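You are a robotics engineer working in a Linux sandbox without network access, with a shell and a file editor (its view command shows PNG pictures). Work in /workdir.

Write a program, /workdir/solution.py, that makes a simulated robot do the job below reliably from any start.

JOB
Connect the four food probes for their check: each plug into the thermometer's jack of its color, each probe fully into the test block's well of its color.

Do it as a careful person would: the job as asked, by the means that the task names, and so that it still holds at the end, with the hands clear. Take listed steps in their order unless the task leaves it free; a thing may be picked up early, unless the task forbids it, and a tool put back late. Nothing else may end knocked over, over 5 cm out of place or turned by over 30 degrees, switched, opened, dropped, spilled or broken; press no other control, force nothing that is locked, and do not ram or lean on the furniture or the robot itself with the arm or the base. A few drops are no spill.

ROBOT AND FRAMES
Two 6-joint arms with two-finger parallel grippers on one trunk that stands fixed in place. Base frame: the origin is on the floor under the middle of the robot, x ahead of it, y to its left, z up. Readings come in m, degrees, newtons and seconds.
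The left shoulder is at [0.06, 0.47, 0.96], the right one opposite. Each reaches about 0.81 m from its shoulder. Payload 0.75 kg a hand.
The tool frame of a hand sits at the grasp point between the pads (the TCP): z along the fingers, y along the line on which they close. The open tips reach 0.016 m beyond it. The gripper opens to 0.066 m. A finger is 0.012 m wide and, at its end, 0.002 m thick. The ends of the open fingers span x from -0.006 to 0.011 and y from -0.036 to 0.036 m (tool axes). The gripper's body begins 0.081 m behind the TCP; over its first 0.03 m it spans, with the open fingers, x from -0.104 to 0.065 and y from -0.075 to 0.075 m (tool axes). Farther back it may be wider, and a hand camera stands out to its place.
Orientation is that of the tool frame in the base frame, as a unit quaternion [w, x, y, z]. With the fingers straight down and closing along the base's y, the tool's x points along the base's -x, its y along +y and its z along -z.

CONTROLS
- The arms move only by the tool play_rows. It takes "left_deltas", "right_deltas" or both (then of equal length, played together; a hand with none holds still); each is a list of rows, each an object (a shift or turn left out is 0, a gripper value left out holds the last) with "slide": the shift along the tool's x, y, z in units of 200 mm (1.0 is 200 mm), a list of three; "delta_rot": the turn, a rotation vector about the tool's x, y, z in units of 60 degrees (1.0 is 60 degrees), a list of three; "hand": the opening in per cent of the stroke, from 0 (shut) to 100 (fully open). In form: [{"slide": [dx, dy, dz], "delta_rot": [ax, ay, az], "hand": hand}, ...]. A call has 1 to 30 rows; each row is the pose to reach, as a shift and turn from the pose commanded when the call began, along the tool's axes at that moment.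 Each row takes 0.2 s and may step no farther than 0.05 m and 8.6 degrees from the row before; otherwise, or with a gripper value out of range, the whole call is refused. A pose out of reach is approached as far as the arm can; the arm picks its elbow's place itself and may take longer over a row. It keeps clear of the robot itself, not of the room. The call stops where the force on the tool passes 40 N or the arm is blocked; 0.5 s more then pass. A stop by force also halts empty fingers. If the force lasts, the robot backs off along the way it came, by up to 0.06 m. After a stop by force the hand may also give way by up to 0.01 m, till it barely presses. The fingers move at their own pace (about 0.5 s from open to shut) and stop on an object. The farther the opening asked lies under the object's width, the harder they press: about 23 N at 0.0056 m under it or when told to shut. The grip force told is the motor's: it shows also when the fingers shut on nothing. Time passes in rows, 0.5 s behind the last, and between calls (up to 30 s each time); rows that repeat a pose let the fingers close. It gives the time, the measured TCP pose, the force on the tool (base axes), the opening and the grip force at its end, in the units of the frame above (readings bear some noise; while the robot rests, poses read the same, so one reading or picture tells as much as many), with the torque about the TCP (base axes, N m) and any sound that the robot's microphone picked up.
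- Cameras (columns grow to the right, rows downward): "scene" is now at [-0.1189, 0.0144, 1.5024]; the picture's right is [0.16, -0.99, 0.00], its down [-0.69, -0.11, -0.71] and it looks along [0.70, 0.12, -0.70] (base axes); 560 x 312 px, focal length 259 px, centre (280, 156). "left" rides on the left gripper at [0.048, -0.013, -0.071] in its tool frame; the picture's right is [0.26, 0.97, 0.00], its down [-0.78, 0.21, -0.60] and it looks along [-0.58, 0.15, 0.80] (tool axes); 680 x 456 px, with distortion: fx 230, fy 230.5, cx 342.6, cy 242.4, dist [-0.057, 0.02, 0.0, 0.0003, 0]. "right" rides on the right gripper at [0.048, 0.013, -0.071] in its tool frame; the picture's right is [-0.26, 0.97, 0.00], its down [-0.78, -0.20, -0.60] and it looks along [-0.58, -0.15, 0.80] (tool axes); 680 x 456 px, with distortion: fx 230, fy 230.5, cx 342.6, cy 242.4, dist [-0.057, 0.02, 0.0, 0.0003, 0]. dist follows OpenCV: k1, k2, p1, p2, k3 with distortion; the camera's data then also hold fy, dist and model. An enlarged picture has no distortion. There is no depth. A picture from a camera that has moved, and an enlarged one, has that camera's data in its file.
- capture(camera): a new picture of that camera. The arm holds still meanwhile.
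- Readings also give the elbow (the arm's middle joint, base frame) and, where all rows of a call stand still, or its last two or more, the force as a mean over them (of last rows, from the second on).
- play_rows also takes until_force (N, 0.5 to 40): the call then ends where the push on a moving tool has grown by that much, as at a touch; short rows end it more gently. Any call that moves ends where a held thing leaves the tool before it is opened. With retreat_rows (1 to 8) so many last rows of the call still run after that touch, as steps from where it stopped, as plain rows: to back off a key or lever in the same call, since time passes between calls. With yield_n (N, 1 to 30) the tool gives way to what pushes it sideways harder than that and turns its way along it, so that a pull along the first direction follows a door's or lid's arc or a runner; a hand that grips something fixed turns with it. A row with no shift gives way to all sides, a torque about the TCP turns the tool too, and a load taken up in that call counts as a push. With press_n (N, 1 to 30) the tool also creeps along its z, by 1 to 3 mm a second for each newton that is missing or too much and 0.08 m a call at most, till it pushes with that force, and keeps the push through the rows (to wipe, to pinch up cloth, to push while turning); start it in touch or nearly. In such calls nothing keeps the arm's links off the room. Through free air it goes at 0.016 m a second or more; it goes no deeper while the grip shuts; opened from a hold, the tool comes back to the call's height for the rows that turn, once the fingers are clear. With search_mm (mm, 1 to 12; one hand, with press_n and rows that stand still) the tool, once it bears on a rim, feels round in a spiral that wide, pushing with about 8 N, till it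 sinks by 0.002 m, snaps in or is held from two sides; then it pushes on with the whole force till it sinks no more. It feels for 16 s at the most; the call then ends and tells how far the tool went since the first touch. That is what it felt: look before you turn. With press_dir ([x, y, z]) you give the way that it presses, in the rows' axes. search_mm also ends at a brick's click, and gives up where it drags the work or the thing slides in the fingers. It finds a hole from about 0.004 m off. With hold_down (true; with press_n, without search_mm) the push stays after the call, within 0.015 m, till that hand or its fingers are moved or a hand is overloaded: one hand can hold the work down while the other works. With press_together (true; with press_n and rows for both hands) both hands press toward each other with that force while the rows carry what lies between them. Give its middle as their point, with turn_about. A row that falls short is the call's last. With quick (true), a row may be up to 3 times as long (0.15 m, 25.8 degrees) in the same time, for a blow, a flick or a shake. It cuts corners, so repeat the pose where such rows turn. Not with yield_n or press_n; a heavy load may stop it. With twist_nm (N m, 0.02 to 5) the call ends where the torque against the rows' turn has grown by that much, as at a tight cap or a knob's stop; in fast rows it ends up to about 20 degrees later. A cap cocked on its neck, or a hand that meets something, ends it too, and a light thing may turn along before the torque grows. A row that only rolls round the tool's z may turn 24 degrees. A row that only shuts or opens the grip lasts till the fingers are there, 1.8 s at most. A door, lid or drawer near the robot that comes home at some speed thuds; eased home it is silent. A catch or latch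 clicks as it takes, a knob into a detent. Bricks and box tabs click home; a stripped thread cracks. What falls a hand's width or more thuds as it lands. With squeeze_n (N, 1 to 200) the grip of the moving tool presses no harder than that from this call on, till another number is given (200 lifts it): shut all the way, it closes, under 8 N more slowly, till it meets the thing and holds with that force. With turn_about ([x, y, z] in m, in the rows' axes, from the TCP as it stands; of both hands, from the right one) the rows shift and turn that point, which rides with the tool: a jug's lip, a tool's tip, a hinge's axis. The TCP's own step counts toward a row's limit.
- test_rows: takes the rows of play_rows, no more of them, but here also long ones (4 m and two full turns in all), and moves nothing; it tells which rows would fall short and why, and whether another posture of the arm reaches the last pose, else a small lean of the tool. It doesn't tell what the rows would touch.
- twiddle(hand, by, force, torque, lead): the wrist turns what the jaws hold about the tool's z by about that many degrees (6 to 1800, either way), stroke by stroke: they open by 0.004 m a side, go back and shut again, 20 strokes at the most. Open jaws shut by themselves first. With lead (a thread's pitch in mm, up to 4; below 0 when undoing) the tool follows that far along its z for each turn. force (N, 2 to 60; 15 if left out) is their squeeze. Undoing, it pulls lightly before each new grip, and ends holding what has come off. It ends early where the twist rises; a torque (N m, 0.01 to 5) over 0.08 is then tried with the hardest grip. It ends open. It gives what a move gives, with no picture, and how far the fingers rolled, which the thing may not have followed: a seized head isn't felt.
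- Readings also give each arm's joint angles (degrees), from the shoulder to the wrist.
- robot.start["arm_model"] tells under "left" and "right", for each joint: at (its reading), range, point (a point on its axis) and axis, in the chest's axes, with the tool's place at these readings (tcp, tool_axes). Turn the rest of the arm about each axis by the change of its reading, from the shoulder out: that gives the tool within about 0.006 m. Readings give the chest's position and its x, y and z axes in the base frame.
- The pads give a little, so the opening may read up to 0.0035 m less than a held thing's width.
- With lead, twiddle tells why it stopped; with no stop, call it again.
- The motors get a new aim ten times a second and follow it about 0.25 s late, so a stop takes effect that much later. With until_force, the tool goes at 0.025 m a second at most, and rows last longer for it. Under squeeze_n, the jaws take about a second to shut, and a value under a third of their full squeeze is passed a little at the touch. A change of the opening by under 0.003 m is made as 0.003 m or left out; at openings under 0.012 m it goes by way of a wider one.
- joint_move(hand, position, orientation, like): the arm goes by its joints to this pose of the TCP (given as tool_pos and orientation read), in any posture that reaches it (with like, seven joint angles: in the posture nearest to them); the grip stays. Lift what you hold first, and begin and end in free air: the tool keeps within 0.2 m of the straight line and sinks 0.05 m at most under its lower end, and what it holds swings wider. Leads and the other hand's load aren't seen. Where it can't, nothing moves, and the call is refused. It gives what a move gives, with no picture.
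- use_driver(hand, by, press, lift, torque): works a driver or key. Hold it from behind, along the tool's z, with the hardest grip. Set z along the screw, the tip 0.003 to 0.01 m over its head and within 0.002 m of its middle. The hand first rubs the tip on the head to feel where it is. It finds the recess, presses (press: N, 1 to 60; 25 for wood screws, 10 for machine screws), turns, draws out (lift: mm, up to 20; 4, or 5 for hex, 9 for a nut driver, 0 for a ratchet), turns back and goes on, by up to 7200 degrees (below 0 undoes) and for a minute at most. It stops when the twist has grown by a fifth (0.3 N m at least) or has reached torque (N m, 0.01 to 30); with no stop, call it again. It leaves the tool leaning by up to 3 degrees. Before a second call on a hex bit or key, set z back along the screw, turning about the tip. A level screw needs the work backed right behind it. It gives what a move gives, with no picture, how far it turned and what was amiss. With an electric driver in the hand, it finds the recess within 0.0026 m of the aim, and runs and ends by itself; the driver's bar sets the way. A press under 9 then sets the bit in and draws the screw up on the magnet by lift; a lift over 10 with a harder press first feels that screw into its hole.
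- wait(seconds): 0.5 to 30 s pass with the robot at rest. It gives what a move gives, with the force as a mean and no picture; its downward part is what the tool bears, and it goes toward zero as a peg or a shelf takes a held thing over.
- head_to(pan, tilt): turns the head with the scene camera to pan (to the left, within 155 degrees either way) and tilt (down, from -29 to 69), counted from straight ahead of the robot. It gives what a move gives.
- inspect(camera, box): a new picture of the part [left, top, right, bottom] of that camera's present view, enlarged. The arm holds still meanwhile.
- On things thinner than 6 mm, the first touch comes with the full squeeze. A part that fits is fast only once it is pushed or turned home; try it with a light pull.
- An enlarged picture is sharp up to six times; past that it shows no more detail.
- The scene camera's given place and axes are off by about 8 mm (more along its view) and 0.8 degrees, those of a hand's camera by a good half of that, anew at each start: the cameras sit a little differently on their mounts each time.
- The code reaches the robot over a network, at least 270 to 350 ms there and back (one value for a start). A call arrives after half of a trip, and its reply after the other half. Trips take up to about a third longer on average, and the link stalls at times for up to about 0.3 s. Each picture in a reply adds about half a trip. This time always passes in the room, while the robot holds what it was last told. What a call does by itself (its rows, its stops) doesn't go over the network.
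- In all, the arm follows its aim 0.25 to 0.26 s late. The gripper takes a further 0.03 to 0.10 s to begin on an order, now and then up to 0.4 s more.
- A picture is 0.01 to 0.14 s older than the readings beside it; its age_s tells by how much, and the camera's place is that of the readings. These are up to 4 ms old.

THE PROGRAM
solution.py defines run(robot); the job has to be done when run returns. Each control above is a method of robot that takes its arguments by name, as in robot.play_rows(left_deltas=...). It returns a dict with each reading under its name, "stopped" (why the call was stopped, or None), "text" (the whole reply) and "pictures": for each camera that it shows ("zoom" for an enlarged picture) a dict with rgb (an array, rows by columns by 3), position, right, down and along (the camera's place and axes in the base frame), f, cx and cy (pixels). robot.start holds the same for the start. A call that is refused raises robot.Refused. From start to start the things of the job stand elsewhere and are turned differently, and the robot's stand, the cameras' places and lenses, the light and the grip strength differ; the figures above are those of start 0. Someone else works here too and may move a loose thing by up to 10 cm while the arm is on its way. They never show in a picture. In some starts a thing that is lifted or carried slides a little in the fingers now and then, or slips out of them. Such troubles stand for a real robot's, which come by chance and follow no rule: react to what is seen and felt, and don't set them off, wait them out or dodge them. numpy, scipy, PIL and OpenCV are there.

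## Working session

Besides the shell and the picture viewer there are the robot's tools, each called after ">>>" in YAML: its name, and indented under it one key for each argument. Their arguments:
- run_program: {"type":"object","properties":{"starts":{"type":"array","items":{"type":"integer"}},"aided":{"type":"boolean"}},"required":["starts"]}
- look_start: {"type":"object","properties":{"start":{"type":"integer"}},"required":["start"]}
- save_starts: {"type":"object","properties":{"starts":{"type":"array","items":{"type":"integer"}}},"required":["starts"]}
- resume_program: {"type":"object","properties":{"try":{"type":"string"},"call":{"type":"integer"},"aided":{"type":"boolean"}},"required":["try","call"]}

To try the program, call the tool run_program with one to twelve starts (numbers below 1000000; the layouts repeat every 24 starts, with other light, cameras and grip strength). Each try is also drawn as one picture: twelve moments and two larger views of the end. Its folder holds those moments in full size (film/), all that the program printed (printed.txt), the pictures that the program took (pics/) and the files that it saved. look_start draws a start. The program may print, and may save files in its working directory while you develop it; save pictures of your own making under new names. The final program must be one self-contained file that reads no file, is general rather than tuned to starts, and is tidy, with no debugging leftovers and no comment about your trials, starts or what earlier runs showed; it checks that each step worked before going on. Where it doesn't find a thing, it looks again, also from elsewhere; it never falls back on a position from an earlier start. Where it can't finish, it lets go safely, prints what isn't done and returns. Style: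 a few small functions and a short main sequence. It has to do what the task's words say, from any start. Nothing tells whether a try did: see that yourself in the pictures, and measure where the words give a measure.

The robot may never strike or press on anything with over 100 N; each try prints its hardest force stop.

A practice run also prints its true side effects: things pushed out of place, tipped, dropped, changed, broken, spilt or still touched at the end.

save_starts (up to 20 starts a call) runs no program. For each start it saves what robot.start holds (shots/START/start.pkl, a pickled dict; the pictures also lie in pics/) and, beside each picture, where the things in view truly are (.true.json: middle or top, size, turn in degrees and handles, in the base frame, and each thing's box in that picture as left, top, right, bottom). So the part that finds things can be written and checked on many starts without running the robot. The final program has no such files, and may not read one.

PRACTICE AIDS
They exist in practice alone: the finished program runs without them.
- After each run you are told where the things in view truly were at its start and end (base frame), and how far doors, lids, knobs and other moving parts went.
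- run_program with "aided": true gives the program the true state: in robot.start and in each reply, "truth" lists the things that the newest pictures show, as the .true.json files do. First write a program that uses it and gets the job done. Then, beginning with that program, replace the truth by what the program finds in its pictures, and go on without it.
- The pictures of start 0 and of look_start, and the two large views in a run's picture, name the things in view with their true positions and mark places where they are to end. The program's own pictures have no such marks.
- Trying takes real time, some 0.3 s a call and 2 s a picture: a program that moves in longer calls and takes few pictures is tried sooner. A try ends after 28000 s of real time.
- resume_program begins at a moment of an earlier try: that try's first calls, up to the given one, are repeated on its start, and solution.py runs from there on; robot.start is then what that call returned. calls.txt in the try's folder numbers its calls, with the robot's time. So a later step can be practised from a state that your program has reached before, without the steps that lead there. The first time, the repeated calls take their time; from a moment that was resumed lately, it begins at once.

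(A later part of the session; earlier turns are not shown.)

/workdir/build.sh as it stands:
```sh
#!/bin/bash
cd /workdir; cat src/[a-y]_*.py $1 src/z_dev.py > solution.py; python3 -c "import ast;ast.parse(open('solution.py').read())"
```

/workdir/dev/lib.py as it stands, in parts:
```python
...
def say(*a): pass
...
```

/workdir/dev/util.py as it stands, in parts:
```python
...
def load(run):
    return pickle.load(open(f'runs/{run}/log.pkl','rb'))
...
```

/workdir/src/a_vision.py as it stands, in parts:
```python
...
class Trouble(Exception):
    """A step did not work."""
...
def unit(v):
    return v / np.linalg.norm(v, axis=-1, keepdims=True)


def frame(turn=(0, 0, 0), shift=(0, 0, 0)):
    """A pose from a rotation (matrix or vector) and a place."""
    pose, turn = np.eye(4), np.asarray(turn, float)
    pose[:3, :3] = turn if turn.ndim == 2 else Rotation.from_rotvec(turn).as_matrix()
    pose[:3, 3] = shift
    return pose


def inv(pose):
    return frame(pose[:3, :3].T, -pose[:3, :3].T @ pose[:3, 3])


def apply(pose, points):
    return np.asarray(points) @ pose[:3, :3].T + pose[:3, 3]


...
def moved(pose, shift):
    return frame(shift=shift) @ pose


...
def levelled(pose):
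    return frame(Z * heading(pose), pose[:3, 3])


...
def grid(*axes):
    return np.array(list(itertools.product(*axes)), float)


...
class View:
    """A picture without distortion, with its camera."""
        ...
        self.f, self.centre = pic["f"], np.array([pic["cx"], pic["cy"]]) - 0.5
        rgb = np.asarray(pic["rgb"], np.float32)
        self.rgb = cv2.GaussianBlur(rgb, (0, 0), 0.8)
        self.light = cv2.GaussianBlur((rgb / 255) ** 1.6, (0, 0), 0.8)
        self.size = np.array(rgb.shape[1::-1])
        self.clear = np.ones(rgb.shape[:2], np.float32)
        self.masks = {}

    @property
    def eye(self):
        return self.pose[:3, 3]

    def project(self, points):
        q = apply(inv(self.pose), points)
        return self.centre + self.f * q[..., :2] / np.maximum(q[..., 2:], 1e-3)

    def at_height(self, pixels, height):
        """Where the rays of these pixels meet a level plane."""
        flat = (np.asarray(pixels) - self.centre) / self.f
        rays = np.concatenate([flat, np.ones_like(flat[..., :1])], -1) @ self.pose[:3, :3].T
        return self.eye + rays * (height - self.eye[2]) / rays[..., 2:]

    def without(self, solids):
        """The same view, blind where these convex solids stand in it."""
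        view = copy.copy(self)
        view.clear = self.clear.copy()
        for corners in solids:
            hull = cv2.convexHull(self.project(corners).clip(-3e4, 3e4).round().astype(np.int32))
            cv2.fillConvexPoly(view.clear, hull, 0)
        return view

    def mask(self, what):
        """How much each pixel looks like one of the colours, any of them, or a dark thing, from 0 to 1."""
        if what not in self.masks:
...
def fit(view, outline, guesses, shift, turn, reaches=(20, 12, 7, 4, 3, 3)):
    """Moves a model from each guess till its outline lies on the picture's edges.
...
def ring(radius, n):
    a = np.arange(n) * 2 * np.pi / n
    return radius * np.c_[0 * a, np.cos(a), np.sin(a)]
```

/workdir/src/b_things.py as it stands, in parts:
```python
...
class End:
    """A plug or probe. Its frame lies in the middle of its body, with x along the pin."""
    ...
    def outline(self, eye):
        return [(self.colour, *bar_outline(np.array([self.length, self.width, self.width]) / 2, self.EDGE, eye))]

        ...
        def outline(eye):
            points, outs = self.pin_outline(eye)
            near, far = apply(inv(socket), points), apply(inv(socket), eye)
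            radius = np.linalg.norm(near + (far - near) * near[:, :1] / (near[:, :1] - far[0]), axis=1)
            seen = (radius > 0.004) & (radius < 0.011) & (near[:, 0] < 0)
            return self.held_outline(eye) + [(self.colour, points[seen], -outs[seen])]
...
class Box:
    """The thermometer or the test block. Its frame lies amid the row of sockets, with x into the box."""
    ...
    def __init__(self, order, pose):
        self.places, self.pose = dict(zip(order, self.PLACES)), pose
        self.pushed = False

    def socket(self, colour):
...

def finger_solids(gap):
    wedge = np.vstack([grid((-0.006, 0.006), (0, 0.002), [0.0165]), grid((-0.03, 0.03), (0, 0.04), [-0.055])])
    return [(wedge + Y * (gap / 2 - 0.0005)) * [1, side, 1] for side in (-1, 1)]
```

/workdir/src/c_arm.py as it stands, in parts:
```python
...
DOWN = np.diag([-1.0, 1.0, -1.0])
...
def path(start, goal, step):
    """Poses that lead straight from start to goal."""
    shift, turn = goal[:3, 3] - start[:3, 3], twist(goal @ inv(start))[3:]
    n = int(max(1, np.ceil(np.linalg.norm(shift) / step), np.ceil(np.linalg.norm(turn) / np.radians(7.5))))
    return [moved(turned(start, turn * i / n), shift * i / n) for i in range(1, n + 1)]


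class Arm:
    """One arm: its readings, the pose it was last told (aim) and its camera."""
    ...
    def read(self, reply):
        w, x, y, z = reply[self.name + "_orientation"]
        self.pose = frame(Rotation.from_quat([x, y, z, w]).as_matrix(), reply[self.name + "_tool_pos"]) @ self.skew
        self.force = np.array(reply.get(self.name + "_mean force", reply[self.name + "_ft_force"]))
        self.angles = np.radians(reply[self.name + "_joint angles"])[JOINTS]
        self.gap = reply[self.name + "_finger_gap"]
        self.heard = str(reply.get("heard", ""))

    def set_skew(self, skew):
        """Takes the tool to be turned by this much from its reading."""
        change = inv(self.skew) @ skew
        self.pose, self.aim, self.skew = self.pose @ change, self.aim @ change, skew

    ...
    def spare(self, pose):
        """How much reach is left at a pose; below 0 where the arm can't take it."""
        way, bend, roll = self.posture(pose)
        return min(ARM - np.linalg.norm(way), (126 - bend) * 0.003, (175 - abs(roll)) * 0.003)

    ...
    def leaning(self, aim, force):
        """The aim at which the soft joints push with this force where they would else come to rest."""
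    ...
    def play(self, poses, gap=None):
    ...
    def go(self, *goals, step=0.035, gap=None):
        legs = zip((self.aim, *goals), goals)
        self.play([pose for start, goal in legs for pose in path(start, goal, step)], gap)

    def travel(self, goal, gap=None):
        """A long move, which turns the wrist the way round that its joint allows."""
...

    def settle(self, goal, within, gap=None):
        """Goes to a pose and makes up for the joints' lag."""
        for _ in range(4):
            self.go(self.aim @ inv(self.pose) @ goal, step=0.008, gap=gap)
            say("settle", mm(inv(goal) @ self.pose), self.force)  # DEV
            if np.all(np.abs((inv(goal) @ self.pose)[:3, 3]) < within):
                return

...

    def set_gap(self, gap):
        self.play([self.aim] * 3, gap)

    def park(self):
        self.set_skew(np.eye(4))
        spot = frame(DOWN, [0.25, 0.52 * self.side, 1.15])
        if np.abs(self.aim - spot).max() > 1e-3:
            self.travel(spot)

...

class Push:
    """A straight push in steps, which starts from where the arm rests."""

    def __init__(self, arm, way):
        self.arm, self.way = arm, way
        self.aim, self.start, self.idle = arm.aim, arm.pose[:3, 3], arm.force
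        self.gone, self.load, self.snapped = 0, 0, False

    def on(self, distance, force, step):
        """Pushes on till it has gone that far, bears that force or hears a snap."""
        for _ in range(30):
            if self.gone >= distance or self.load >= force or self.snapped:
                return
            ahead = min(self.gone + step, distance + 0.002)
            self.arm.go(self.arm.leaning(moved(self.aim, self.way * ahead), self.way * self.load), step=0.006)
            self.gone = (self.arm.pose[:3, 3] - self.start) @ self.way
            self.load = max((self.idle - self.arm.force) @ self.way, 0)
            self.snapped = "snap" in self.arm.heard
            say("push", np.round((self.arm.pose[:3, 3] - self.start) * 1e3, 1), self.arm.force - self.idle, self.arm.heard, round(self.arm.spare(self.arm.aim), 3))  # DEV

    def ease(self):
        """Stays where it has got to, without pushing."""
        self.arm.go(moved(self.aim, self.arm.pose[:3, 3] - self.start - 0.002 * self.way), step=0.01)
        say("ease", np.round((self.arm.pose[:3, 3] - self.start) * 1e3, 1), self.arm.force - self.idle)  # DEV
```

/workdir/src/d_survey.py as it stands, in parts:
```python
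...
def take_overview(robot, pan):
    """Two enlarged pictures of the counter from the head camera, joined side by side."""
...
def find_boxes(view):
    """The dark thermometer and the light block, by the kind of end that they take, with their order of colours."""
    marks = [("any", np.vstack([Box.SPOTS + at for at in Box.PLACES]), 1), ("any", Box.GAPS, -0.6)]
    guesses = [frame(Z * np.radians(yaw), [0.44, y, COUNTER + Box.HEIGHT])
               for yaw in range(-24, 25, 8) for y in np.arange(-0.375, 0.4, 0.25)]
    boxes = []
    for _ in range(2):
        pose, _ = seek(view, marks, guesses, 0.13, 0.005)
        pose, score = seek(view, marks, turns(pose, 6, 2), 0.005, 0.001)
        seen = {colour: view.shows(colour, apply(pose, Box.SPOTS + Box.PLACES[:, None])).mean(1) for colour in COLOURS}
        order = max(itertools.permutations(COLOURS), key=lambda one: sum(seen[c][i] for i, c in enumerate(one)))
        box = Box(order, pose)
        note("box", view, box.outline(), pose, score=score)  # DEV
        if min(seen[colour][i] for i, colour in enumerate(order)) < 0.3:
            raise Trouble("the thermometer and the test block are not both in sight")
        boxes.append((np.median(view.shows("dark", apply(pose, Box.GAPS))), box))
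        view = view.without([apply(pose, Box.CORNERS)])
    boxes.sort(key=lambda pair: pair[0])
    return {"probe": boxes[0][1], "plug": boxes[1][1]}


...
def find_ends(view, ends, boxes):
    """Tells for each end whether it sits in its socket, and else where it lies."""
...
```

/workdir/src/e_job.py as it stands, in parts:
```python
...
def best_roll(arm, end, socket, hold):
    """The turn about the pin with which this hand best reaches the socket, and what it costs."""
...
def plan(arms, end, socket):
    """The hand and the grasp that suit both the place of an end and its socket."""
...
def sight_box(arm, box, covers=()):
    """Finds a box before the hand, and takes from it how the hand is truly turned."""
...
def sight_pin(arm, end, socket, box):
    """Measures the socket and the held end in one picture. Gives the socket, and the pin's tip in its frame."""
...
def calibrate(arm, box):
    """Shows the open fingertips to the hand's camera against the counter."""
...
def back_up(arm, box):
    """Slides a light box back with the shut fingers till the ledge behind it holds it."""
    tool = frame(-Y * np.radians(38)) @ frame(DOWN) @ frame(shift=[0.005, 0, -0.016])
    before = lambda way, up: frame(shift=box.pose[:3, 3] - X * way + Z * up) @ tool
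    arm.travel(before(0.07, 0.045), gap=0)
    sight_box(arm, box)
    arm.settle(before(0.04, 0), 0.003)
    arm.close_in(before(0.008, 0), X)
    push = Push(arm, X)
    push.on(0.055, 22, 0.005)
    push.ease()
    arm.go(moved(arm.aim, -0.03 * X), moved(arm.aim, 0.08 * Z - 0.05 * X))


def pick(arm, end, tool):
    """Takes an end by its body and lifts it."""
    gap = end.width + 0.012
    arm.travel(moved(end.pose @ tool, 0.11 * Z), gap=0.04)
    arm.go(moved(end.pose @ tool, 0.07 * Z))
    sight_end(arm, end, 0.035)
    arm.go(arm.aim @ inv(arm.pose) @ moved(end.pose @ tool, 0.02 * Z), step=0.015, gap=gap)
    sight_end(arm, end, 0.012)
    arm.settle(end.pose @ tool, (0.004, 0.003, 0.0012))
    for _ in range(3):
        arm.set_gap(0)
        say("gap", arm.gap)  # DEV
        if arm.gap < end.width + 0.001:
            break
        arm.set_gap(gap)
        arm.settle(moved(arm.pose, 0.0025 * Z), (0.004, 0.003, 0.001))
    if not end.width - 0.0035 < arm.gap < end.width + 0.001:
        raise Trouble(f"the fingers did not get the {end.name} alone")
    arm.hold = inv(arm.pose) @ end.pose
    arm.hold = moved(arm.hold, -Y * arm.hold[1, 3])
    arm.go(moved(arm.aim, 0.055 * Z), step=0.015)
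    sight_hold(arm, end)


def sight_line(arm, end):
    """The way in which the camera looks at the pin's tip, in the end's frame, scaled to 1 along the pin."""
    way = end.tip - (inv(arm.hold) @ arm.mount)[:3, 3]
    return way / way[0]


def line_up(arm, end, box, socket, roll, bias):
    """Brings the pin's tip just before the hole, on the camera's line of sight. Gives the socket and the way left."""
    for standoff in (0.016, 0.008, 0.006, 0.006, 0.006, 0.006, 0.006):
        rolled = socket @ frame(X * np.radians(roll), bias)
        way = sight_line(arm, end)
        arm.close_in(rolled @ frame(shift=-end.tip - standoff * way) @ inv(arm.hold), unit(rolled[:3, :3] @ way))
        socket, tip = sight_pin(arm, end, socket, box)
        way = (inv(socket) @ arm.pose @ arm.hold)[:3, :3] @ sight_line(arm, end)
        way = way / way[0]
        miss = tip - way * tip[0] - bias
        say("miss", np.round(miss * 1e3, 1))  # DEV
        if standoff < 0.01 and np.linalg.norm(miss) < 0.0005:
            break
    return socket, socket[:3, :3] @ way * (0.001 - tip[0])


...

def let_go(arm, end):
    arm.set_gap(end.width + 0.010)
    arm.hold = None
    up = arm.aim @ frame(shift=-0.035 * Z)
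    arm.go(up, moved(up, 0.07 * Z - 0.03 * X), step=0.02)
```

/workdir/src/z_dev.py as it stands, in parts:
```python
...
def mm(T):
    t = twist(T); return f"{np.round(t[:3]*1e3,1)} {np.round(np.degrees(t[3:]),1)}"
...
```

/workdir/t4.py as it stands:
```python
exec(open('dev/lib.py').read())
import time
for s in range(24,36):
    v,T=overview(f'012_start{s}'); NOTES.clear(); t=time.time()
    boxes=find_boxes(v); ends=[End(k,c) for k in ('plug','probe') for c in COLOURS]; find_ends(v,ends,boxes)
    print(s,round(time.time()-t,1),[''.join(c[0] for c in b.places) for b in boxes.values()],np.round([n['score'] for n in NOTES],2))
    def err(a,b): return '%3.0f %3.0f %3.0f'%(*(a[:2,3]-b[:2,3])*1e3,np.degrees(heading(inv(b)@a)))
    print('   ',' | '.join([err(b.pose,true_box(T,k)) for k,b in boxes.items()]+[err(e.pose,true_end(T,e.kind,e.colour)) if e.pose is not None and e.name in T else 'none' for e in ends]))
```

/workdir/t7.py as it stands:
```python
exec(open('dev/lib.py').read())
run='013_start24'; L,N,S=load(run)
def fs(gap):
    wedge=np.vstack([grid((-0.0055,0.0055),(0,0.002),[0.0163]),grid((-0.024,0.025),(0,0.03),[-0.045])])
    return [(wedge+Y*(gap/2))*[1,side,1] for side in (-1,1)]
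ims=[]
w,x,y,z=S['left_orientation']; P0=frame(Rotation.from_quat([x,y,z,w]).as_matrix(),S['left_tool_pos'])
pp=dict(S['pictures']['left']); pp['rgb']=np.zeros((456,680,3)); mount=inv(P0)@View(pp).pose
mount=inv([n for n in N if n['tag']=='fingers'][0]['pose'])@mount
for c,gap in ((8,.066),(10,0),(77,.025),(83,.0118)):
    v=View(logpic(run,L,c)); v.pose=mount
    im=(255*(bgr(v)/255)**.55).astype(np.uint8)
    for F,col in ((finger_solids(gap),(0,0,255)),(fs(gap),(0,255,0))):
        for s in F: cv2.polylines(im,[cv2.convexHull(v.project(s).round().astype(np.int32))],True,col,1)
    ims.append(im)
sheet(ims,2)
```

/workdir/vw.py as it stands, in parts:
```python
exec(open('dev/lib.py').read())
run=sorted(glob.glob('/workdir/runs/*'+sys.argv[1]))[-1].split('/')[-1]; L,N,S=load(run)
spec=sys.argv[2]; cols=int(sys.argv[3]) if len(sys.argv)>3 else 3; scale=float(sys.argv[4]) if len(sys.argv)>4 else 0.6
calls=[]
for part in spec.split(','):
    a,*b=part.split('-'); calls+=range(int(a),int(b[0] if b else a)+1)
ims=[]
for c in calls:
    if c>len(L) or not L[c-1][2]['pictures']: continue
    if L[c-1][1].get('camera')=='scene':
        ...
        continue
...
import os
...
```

View /workdir/pics/a.png

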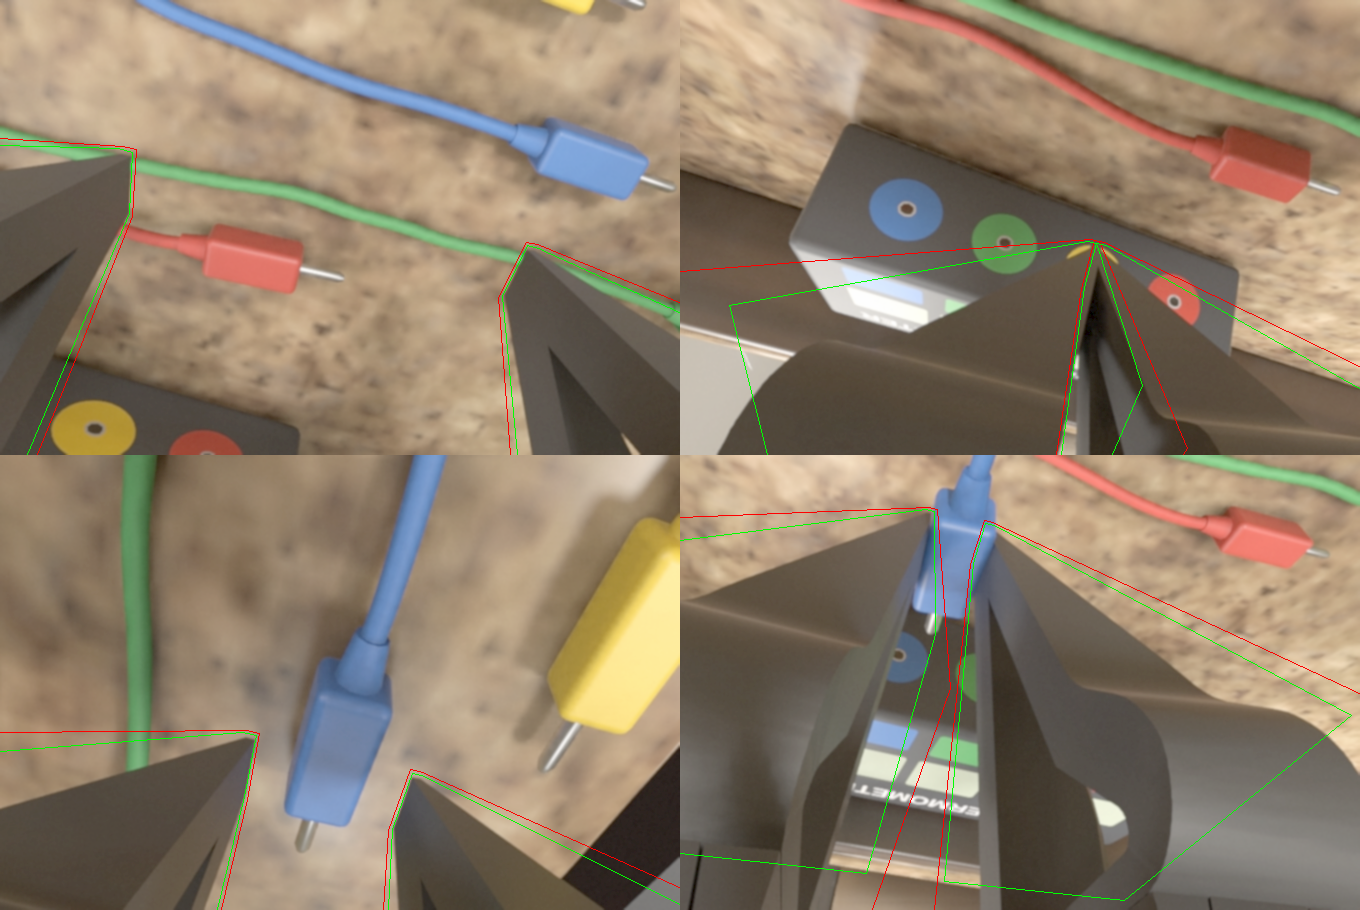

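```bash
cd /workdir && python3 - <<'EOF'
s=open('t7.py').read()
old=s[s.index("def fs"):s.index("ims=[]")]
new='''def fs(gap):
    tip=grid((-0.005,0.005),(0,0.0015),[0.016])
    neck=grid((-0.012,0.012),(0.003,0.0165),[-0.022])
    base=grid((-0.022,0.016),(0.005,0.05),[-0.03,-0.055])
    return [(w+Y*(gap/2))*[1,side,1] for side in (-1,1) for w in (np.vstack([tip,neck]),base)]
'''
s=s.replace(old,new).replace("((finger_solids(gap),(0,0,255)),(fs(gap),(0,255,0)))","((fs(gap),(0,255,0)),)").replace("(8,.066)","(85,.0118)")
open('t7.py','w').write(s)
EOF
rm pics/a.png; python3 t7.py
```

```text
(no output)
```

View /workdir/pics/a.png

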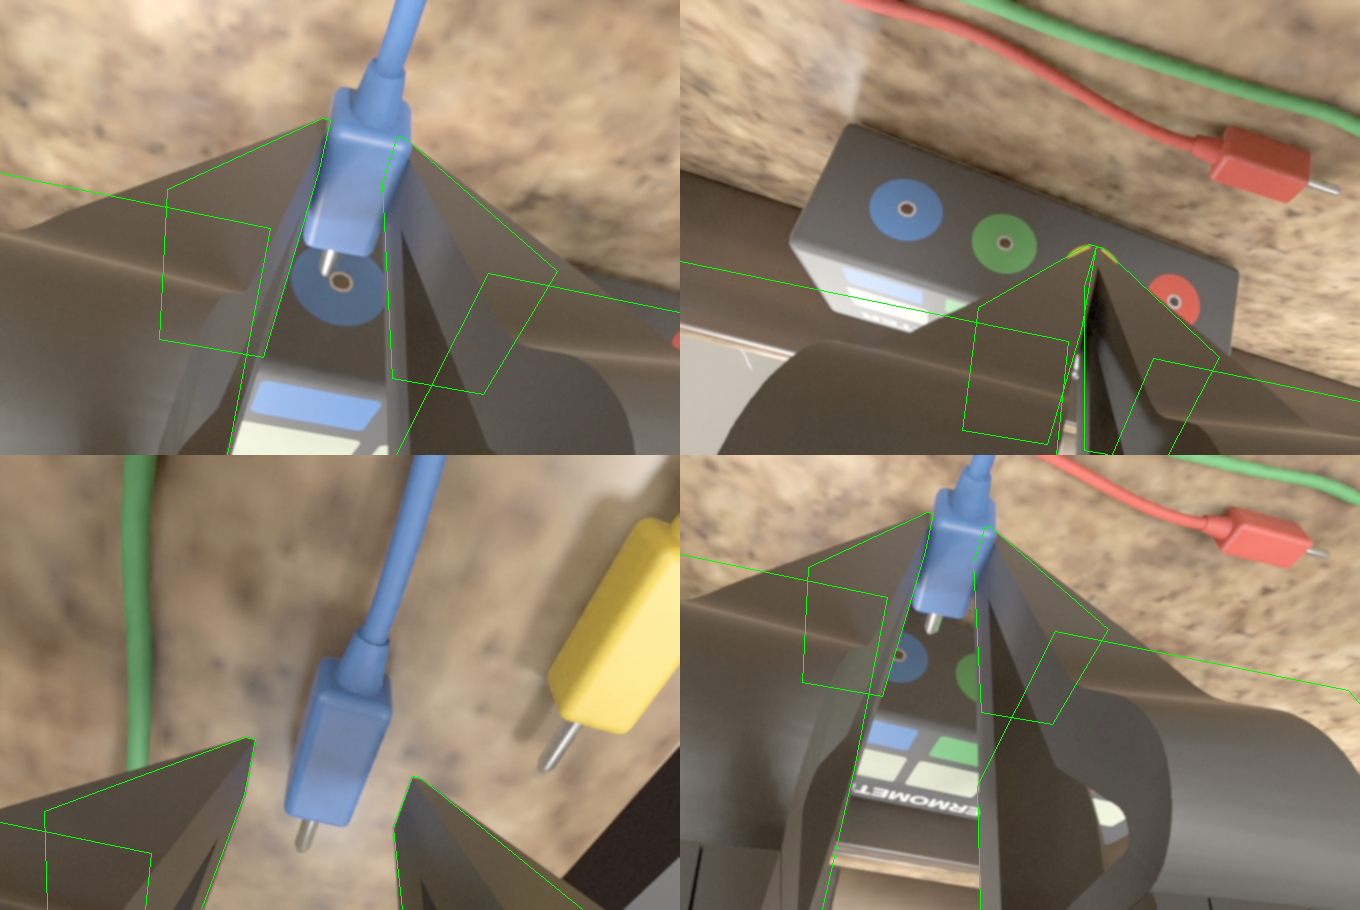

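```bash
cd /workdir && cat > t8.py <<'EOF'
exec(open('dev/lib.py').read())
run='013_start24'; L,N,S=load(run)
def pose(r,h):
    w,x,y,z=r[h+'_orientation']; return frame(Rotation.from_quat([x,y,z,w]).as_matrix(),r[h+'_tool_pos'])
h='right'
for c in (172,197,247,287):
    A=pose(L[c-3][2],h); V=View({**L[c-2][2]['pictures']['zoom'],'rgb':np.zeros((2,2,3))})
    B=pose(L[c-1][2],h); row=L[c-1][1][h+'_deltas'][-1]
    tip=np.array([-.075,0,.025])
    print(c,'cmd',A[:3,:3]@np.array(row['slide'])*200,'got tcp',(B[:3,3]-A[:3,3])*1e3,'tip',(apply(B,tip)-apply(A,tip))*1e3,L[c-3][2][h+'_ft_force'],L[c-1][2][h+'_ft_force'])
print(L[171][2]['text'])
EOF
python3 t8.py; python3 vw.py 013_start24 171,180,196,202,213,244,278,316,143 3 0.7
```

```text
172 cmd [ 6.7927  0.4178 -3.6577] got tcp [ 5.6  2.  -3.6] tip [ 5.5855  2.0172 -3.7555] [-3.8, -5.3, -1.7] [-4.7, -5.0, -2.1]
197 cmd [ 7.3484  0.4511 -4.1799] got tcp [ 8.1  1.1 -3.9] tip [ 8.1199  1.083  -3.7448] [-3.9, -5.5, -1.4] [-5.1, -5.5, -1.5]
247 cmd [ 7.523  -0.3871 -3.8749] got tcp [ 7.4 -0.1 -3.4] tip [ 7.4088 -0.1029 -3.2437] [-3.3, -5.6, -1.0] [-3.5, -5.1, 0.0]
287 cmd [ 6.7556 -0.2593 -3.5   ] got tcp [ 6.5  0.1 -3.2] tip [ 6.5142  0.4408 -3.1958] [-4.5, -4.2, -0.8] [-3.5, -4.2, -1.0]
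time_s: 259.2
left_tool_pos: [0.2504, 0.521, 1.1478]
left_orientation: [-0.001, -0.002, 1.0, -0.009]
left_ft_force: [0.8, 0.6, -0.5]
left_wrist_torque: [-0.02, 0.0, 0.02]
left_finger_gap: 0.0229
left_grasp_force: 0.0
left_joint angles: [-15.9, -27.6, 0.0, 99.3, 1.0, 108.7, -15.5]
left_elbow: [-0.023, 0.446, 1.253]
right_tool_pos: [0.4076, -0.0143, 0.9549]
right_orientation: [0.113, 0.033, 0.987, 0.106]
right_ft_force: [-4.7, -5.0, -2.1]
right_wrist_torque: [0.04, -0.07, 0.03]
right_finger_gap: 0.0127
right_grasp_force: 32.7
right_joint angles: [54.0, 33.4, 0.0, 62.8, -4.2, 66.4, 58.9]
right_elbow: [0.1859, -0.2958, 1.1779]
right joints allow a turn about the tool's z of: [110.0, -230.0]
chest position: [-0.0001, 0.0002, 0.9599]
chest axes: [[1.0, 0.0, 0.0], [0.0, 1.0, 0.0], [0.0, 0.0, 1.0]]
head pan, tilt: [0.1, 46.0]
```

View /workdir/pics/a.png

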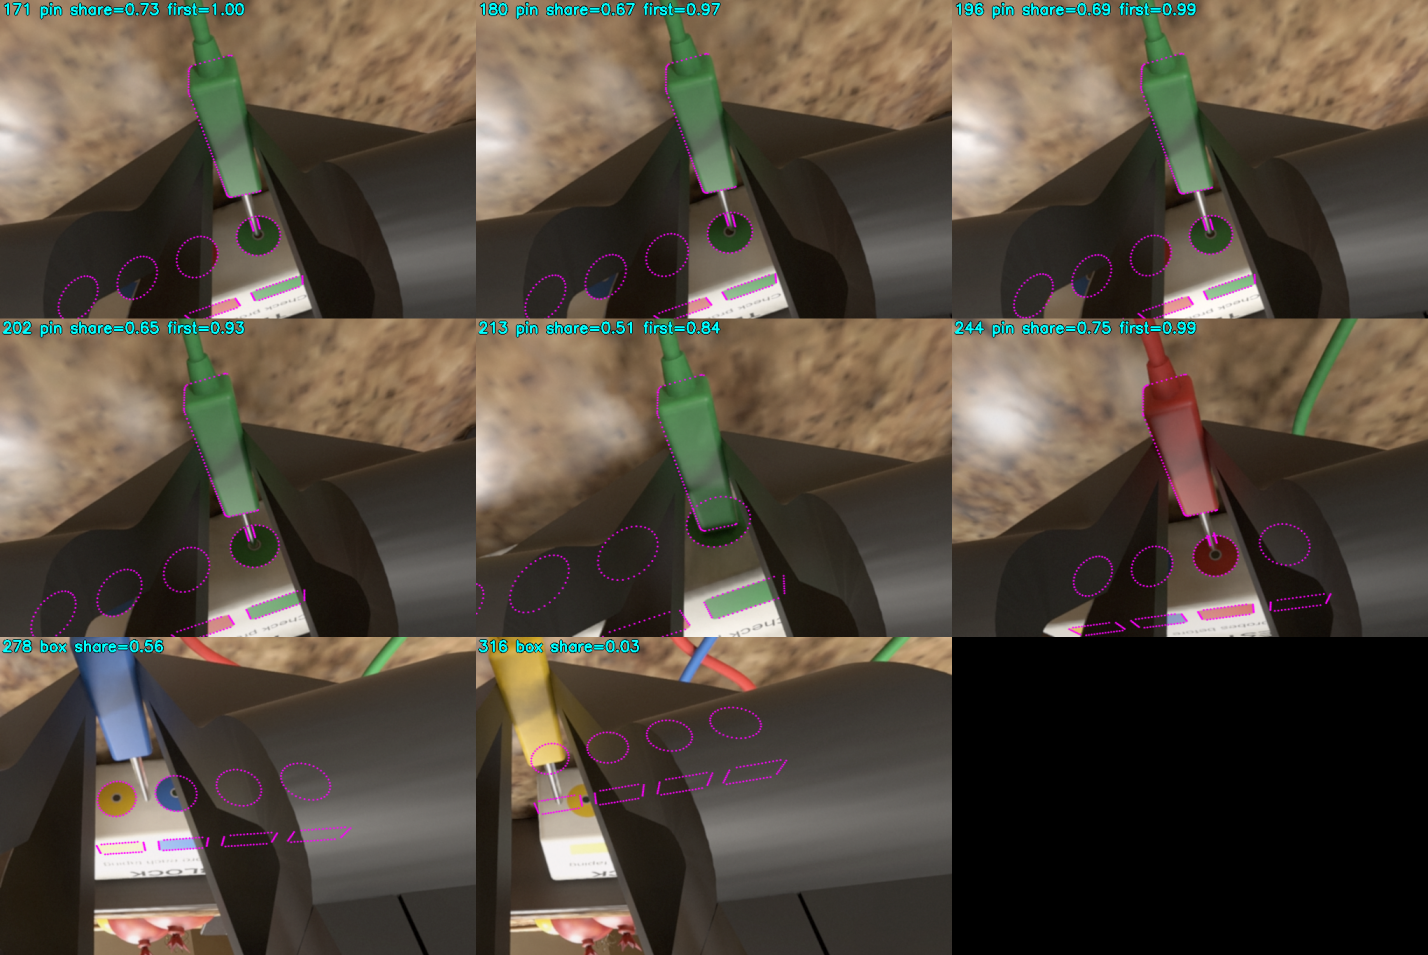

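```bash
cd /workdir && python3 - <<'EOF'
s=open('src/b_things.py').read()
old=s[s.index("def finger_solids"):]
new='''def finger_solids(gap):
    wedge = np.vstack([grid((-0.0053, 0.0053), (-0.0002, 0.002), [0.0163]), grid((-0.02, 0.02), (0.0055, 0.035), [-0.06])])
    return [(wedge + Y * gap / 2) * [1, side, 1] for side in (-1, 1)]
'''
s=s.replace(old,new).replace("        self.pushed = False\n","")
open('src/b_things.py','w').write(s)

s=open('src/c_arm.py').read()
old=s[s.index("    def settle"):s.index("    def set_gap")]
new='''    @property
    def lag(self):
        return self.aim @ inv(self.pose)

    def settle(self, goal, within):
        """Goes to a pose and makes up for the joints' lag, unless the tool comes to bear on something."""
        for _ in range(4):
            self.go(self.lag @ goal, step=0.008)
            say("settle", mm(inv(goal) @ self.pose), self.force)  # DEV
            if np.all(np.abs((inv(goal) @ self.pose)[:3, 3]) < within) or self.force[2] > 8:
                return

    def close_in(self, aim, way):
        """Comes up to an aim along a fixed way, so that the joints lag as they did the last time."""
        back = moved(aim, -0.028 * way)
        self.play(path(self.aim, back, 0.02) + [back] + path(back, aim, 0.006))

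'''
s=s.replace(old,new)
s=s.replace('''        self.set_skew(np.eye(4))
        spot = frame(DOWN, [0.25, 0.52 * self.side, 1.15])
''','''        spot = frame(DOWN, [0.25, 0.52 * self.side, 1.15])
''')
old=s[s.index("class Push"):]
new='''class Push:
    """A straight push in steps, which starts from where the arm rests."""

    def __init__(self, arm, way):
        self.arm, self.way = arm, way
        self.aim, self.start, self.idle = arm.aim, arm.pose[:3, 3], arm.force
        self.gone, self.load, self.lean, self.snapped = 0, 0, 0, False

    def on(self, distance, force, step):
        """Pushes on till it has gone that far, is held up against that force or hears a snap."""
        arm = self.arm
        while self.gone < distance and max(self.load, self.lean - 6) < force and not self.snapped:
            arm.go(arm.leaning(moved(self.aim, self.way * (self.gone + step)), self.way * self.lean), step=0.008)
            before, self.gone = self.gone, (arm.pose[:3, 3] - self.start) @ self.way
            self.load = max((self.idle - arm.force) @ self.way, 0)
            self.lean = self.load if self.gone - before > step / 3 else self.lean + 2.5
            self.snapped = "snap" in arm.heard
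            say("push", np.round((arm.pose[:3, 3] - self.start) * 1e3, 1), arm.force - self.idle, round(self.lean, 1), arm.heard, round(arm.spare(arm.aim), 3))  # DEV

    def ease(self):
        """Stays where it has got to, without pushing."""
        self.arm.go(moved(self.aim, self.arm.pose[:3, 3] - self.start - 0.002 * self.way), step=0.01)
        say("ease", np.round((self.arm.pose[:3, 3] - self.start) * 1e3, 1), self.arm.force - self.idle)  # DEV
'''
s=s.replace(old,new)
open('src/c_arm.py','w').write(s)

s=open('src/d_survey.py').read()
s=s.replace('''        box = Box(order, pose)
''','''        box = Box(order, pose)
        pose = box.pose = levelled(fit(view, box.outline(), [pose], [0.004, 0.004, 1e-5], [1e-4, 1e-4, 0.1], (4, 3, 3))[0])
''')
open('src/d_survey.py','w').write(s)

s=open('src/e_job.py').read()
s=s.replace('''    arm.settle(before(0.04, 0), 0.003)
    arm.close_in(before(0.008, 0), X)
    push = Push(arm, X)
    push.on(0.055, 22, 0.005)
''','''    arm.settle(before(0.04, 0.01), 0.004)
    arm.close_in(arm.lag @ before(0.008, 0.01), X)
    push = Push(arm, X)
    push.on(0.055, 20, 0.005)
''')
s=s.replace("arm.go(arm.aim @ inv(arm.pose) @ moved(end.pose @ tool, 0.02 * Z)","arm.go(arm.lag @ moved(end.pose @ tool, 0.02 * Z)")
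old=s[s.index("def line_up"):s.index("def let_go")]
new='''def line_up(arm, end, box, socket, aim_at, lag):
    """Brings the pin's tip just before a pose in the socket's frame, along the camera's line of sight.

    Gives the socket, the joints' lag and the move that sets the tip on that point.
    """
    for turn in range(6):
        goal, way = socket @ aim_at, sight_line(arm, end)
        standoff = 0.016 if lag is None else 0.007
        before = goal @ frame(shift=-end.tip - standoff * way) @ inv(arm.hold)
        arm.close_in((arm.lag if lag is None else lag) @ before, unit(goal[:3, :3] @ way))
        socket, tip = sight_pin(arm, end, socket, box)
        lag, left = arm.lag, aim_at[:3, 3] - tip
        way = (inv(socket) @ arm.pose @ arm.hold)[:3, :3] @ sight_line(arm, end)
        miss = way * left[0] / way[0] - left
        say("miss", np.round(miss * 1e3, 1))  # DEV
        if 0.003 < left[0] < 0.01 and np.linalg.norm(miss) < 0.001 + 0.0002 * turn:
            return socket, lag, socket[:3, :3] @ left * (1 + 0.0005 / left[0])
    raise Trouble(f"the {end.name} can't be lined up with its socket")


def insert(arm, end, box):
    """Carries a held end to its socket and pushes it home."""
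    roll, _ = best_roll(arm, end, box.socket(end.colour), arm.hold)
    before = box.socket(end.colour) @ frame(X * np.radians(roll), [-0.035, 0, 0.022]) @ frame(shift=-end.tip)
    arm.travel(before @ inv(arm.hold))
    held = arm.pose @ arm.hold
    sight_box(arm, box, [apply(held, end.body), apply(held, end.needle)])
    socket, lag = box.socket(end.colour), None
    roll, _ = best_roll(arm, end, socket, arm.hold)
    say("roll", roll)  # DEV
    for bias in np.vstack([np.zeros((3, 3)), ring(0.001, 4)]):
        socket, lag, way = line_up(arm, end, box, socket, frame(X * np.radians(roll), bias), lag)
        arm.go(moved(arm.aim, way), step=0.003)
        push = Push(arm, socket[:3, 0])
        push.on(0.007, 8, 0.002)
        socket, tip = sight_pin(arm, end, socket, box)
        if tip[0] > 0.0045 and np.linalg.norm(tip[1:]) < 0.003:
            push.on(end.pin + 0.015, 32, 0.003)
            sight_pin(arm, end, socket, box)  # DEV
        push.ease()
        if push.snapped:
            return
        arm.go(moved(arm.aim, -socket[:3, 0] * (push.gone + 0.012)), step=0.006)
    raise Trouble(f"the {end.name} did not go in")


'''
s=s.replace(old,new)
open('src/e_job.py','w').write(s)
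EOF
cat > dev/e8.py <<'EOF'


def run(robot):
    arms=[Arm(robot,n) for n in ('left','right')]
    ends=[End('plug',c) for c in ('blue','green','yellow','red')]+[End('probe',c) for c in ('green','red','blue','yellow')]
    for a in arms: a.park()
    boxes=find_boxes(take_overview(robot,0)); off={}
    for a,k in zip(arms,('plug','probe')):
        p=boxes[k].pose[:3,3]
        calibrate(a,boxes[k]); back_up(a,boxes[k]); a.park(); off[k]=boxes[k].pose[:3,3]-p
    for end in ends:
        view=take_overview(robot,0); boxes=find_boxes(view); find_ends(view,ends,boxes)
        if end.pose is None: print(end.name,'not found'); continue
        box=boxes[end.kind]; box.pose=moved(box.pose,off[end.kind]); end.pose=moved(end.pose,off[end.kind]); p=box.pose[:3,3]
        arm,tool=plan(arms,end,box.socket(end.colour))
        try:
            pick(arm,end,tool); insert(arm,end,box); end.seated=True; off[end.kind]+=box.pose[:3,3]-p
        except Trouble as t:
            print(end.name,t); say('TROUBLE',t)
        let_go(arm,end); arm.park()
    take_overview(robot,0)
    print([e.name for e in ends if not e.seated])
EOF
./build.sh dev/e8.py; python3 t4.py | grep '|' | cut -c1-32
```

```text
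      2  -6   1 |  -5  -6   1 | 
    -10   0   0 | -15   5   1 | 
     22 -13   1 |  19  -8   0 | 
     13   3  -0 |  16   6  -1 | 
     30  -4   1 |  26   1   1 | 
     -2  -1   1 |  -5   0   0 | 
     -9  -5   0 | -10  -6  -0 | 
     29 -13   0 |  26   5   1 | 
     12 -11  -1 |  18 -10  -1 | 
      7 -12   1 |   3  -9   1 | 
    -13  -1   1 | -12  -4  -0 | 
     -5   9  -1 |  -1   9  -1 | 
```

>>> run_program:
  starts: [24,25,27,28]
  aided: true

```text
start 24: the program ran to its end; ended at 515 s after 363 calls; force stops 0; side effects: none; picture: runs/014_start24/film.png
truly, at the start (base frame, m): yellow lead middle [0.309, 0.043, 0.913]; yellow plug middle [0.301, 0.293, 0.916], turned -69.0 degrees; yellow probe middle [0.32, -0.233, 0.917], turned -148.0 degrees; blue lead middle [0.347, 0.079, 0.913]; blue plug middle [0.337, 0.329, 0.916], turned -79.0 degrees; blue probe middle [0.359, -0.197, 0.917], turned -151.0 degrees; red lead middle [0.405, 0.003, 0.913]; red plug middle [0.398, 0.252, 0.916], turned -42.0 degrees; red probe middle [0.397, -0.271, 0.917], turned -102.0 degrees; green lead middle [0.393, 0.153, 0.914]; green plug middle [0.371, 0.402, 0.916], turned -119.0 degrees; green probe middle [0.419, -0.121, 0.917], turned -85.0 degrees; bench thermometer middle [0.5, 0.2, 0.938], turned -91.0 degrees; test block middle [0.511, -0.074, 0.938], turned -87.0 degrees
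truly, at the end (base frame, m): yellow lead middle [0.336, 0.052, 0.919]; yellow plug middle [0.474, 0.215, 0.94], turned -79.0 degrees; yellow probe middle [0.411, -0.151, 0.917], turned -105.0 degrees; blue lead middle [0.341, 0.036, 0.924]; blue plug middle [0.474, 0.143, 0.94], turned -9.0 degrees; blue probe middle [0.477, -0.092, 0.94], turned -174.0 degrees; red lead middle [0.386, 0.077, 0.922]; red plug middle [0.474, 0.251, 0.94], turned -81.0 degrees; red probe middle [0.477, -0.056, 0.94], turned 104.0 degrees; green lead middle [0.366, 0.131, 0.921]; green plug middle [0.474, 0.179, 0.94], turned -61.0 degrees; green probe middle [0.478, -0.02, 0.94], turned 91.0 degrees
yellow probe the box is not where it was
['yellow probe']

start 25: the program ran to its end; ended at 530 s after 396 calls; force stops 0; side effects: none; picture: runs/014_start25/film.png
truly, at the start (base frame, m): yellow lead middle [0.248, -0.001, 0.913]; yellow plug middle [0.25, 0.249, 0.916], turned -71.0 degrees; yellow probe middle [0.246, -0.277, 0.917], turned -150.0 degrees; blue lead middle [0.286, 0.114, 0.913]; blue plug middle [0.269, 0.363, 0.916], turned -78.0 degrees; blue probe middle [0.305, -0.162, 0.917], turned -150.0 degrees; red lead middle [0.357, -0.054, 0.913]; red plug middle [0.359, 0.196, 0.916], turned 38.0 degrees; red probe middle [0.353, -0.331, 0.917], turned 26.0 degrees; green lead middle [0.371, 0.097, 0.913]; green plug middle [0.357, 0.346, 0.916], turned -63.0 degrees; green probe middle [0.383, -0.179, 0.917], turned -141.0 degrees; bench thermometer middle [0.444, 0.133, 0.938], turned -87.0 degrees; test block middle [0.466, -0.193, 0.938], turned -91.0 degrees; pomegranate middle [0.6, -0.145, 0.954], turned -90.0 degrees;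 measuring jug middle [0.625, -0.01, 0.982], turned 20.0 degrees
truly, at the end (base frame, m): yellow lead middle [0.343, -0.046, 0.933]; yellow plug middle [0.424, 0.154, 0.94], turned -69.0 degrees; yellow probe middle [0.428, -0.249, 0.94], turned -90.0 degrees; blue lead middle [0.302, -0.059, 0.922]; blue plug middle [0.424, 0.082, 0.94], turned 42.0 degrees; blue probe middle [0.427, -0.213, 0.94], turned -125.0 degrees; red lead middle [0.326, 0.007, 0.921]; red plug middle [0.423, 0.19, 0.94], turned -86.0 degrees; red probe middle [0.428, -0.177, 0.94], turned 161.0 degrees; green lead middle [0.299, -0.018, 0.921]; green plug middle [0.424, 0.118, 0.94], turned 6.0 degrees; green probe middle [0.428, -0.141, 0.94], turned -146.0 degrees; test block middle [0.474, -0.195, 0.938], turned -90.0 degrees
truly, parts that move: steel roll-top box lid turns from 0 (shut) to 78 (open) degrees: -0 at the start, -0 to -0 on the way, -0 at the end
red plug the red plug or its socket is lost from sight
['red plug']

start 27: the program ran to its end; ended at 494 s after 362 calls; force stops 0; side effects: probe yellow tip is still touched; picture: runs/014_start27/film.png
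truly, at the start (base frame, m): yellow lead middle [0.264, 0.003, 0.913]; yellow plug middle [0.262, 0.253, 0.916], turned -70.0 degrees; yellow probe middle [0.266, -0.274, 0.917], turned -149.0 degrees; blue lead middle [0.334, 0.099, 0.913]; blue plug middle [0.331, 0.342, 0.916], turned -100.0 degrees; blue probe middle [0.319, -0.171, 0.917], turned -147.0 degrees; red lead middle [0.348, -0.063, 0.914]; red plug middle [0.322, 0.183, 0.916], turned -116.0 degrees; red probe middle [0.335, -0.337, 0.917], turned -11.0 degrees; green lead middle [0.395, 0.028, 0.913]; green plug middle [0.413, 0.277, 0.916], turned -64.0 degrees; green probe middle [0.374, -0.248, 0.917], turned -107.0 degrees; bench thermometer middle [0.458, 0.117, 0.938], turned -92.0 degrees; test block middle [0.467, -0.2, 0.938], turned -93.0 degrees; measuring jug middle [0.625, -0.01, 0.982], turned 20.0 degrees; pomegranate middle [0.6, -0.145, 0.954], turned -90.0 degrees
truly, at the end (base frame, m): yellow lead middle [0.251, -0.012, 0.9]; yellow plug middle [0.424, 0.132, 0.94], turned -59.0 degrees; yellow probe middle [0.166, -0.253, 0.84], turned -121.0 degrees; blue lead middle [0.348, -0.067, 0.923]; blue plug middle [0.419, 0.06, 0.94], turned 62.0 degrees; blue probe middle [0.428, -0.219, 0.94], turned -90.0 degrees; red lead middle [0.321, -0.007, 0.922]; red plug middle [0.424, 0.168, 0.94], turned -57.0 degrees; red probe middle [0.428, -0.183, 0.94], turned -115.0 degrees; green lead middle [0.371, -0.024, 0.92]; green plug middle [0.424, 0.096, 0.94], turned -82.0 degrees; green probe middle [0.428, -0.147, 0.94], turned -102.0 degrees; test block middle [0.474, -0.201, 0.938], turned -90.0 degrees
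truly, parts that move: steel roll-top box lid turns from 0 (shut) to 78 (open) degrees: -0 at the start, -0 to -0 on the way, -0 at the end
blue plug stopped in row 1 (left hand): the arm was blocked; the commanded pose is now the measured one
yellow probe not found
['blue plug', 'yellow probe']

start 28: the program ran to its end; ended at 491 s after 344 calls; force stops 0; side effects: none; picture: runs/014_start28/film.png
truly, at the start (base frame, m): yellow lead middle [0.262, -0.128, 0.913]; yellow plug middle [0.274, 0.121, 0.916], turned -73.0 degrees; yellow probe middle [0.249, -0.405, 0.917], turned -152.0 degrees; blue lead middle [0.319, -0.019, 0.913]; blue plug middle [0.337, 0.231, 0.916], turned -86.0 degrees; blue probe middle [0.3, -0.295, 0.917], turned -160.0 degrees; red lead middle [0.369, -0.035, 0.914]; red plug middle [0.401, 0.211, 0.916], turned -99.0 degrees; red probe middle [0.345, -0.306, 0.917], turned -167.0 degrees; green lead middle [0.378, -0.144, 0.913]; green plug middle [0.357, 0.105, 0.916], turned -40.0 degrees; green probe middle [0.403, -0.42, 0.917], turned -103.0 degrees; test block middle [0.471, -0.34, 0.938], turned -90.0 degrees; bench thermometer middle [0.442, -0.044, 0.938], turned -84.0 degrees; pomegranate middle [0.6, -0.295, 0.954], turned -90.0 degrees; measuring jug middle [0.625, -0.16, 0.982], turned 20.0 degrees
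truly, at the end (base frame, m): yellow lead middle [0.286, -0.179, 0.921]; yellow plug middle [0.419, -0.019, 0.94], turned -30.0 degrees; yellow probe middle [0.351, -0.411, 0.917], turned -109.0 degrees; blue lead middle [0.297, -0.216, 0.923]; blue plug middle [0.424, -0.09, 0.94], turned -89.0 degrees; blue probe middle [0.428, -0.358, 0.94], turned 99.0 degrees; red lead middle [0.315, -0.147, 0.918]; red plug middle [0.392, 0.073, 0.916], turned -21.0 degrees; red probe middle [0.428, -0.322, 0.94], turned 180.0 degrees; green lead middle [0.292, -0.172, 0.921]; green plug middle [0.419, -0.054, 0.94], turned 60.0 degrees; green probe middle [0.428, -0.286, 0.94], turned -129.0 degrees; test block middle [0.474, -0.34, 0.938], turned -90.0 degrees; utensil crock middle [0.65, -0.5, 0.99], turned -90.0 degrees
truly, parts that move: steel roll-top box lid turns from 0 (shut) to 78 (open) degrees: -0 at the start, -0 to -0 on the way, -0 at the end
green plug stopped in row 1 (right hand): the arm was blocked; the commanded pose is now the measured one
yellow plug stopped in row 2 (right hand): the arm was blocked; the commanded pose is now the measured one
red plug the box is not where it was
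yellow probe the box is not where it was
['green plug', 'yellow plug', 'red plug', 'yellow probe']
```

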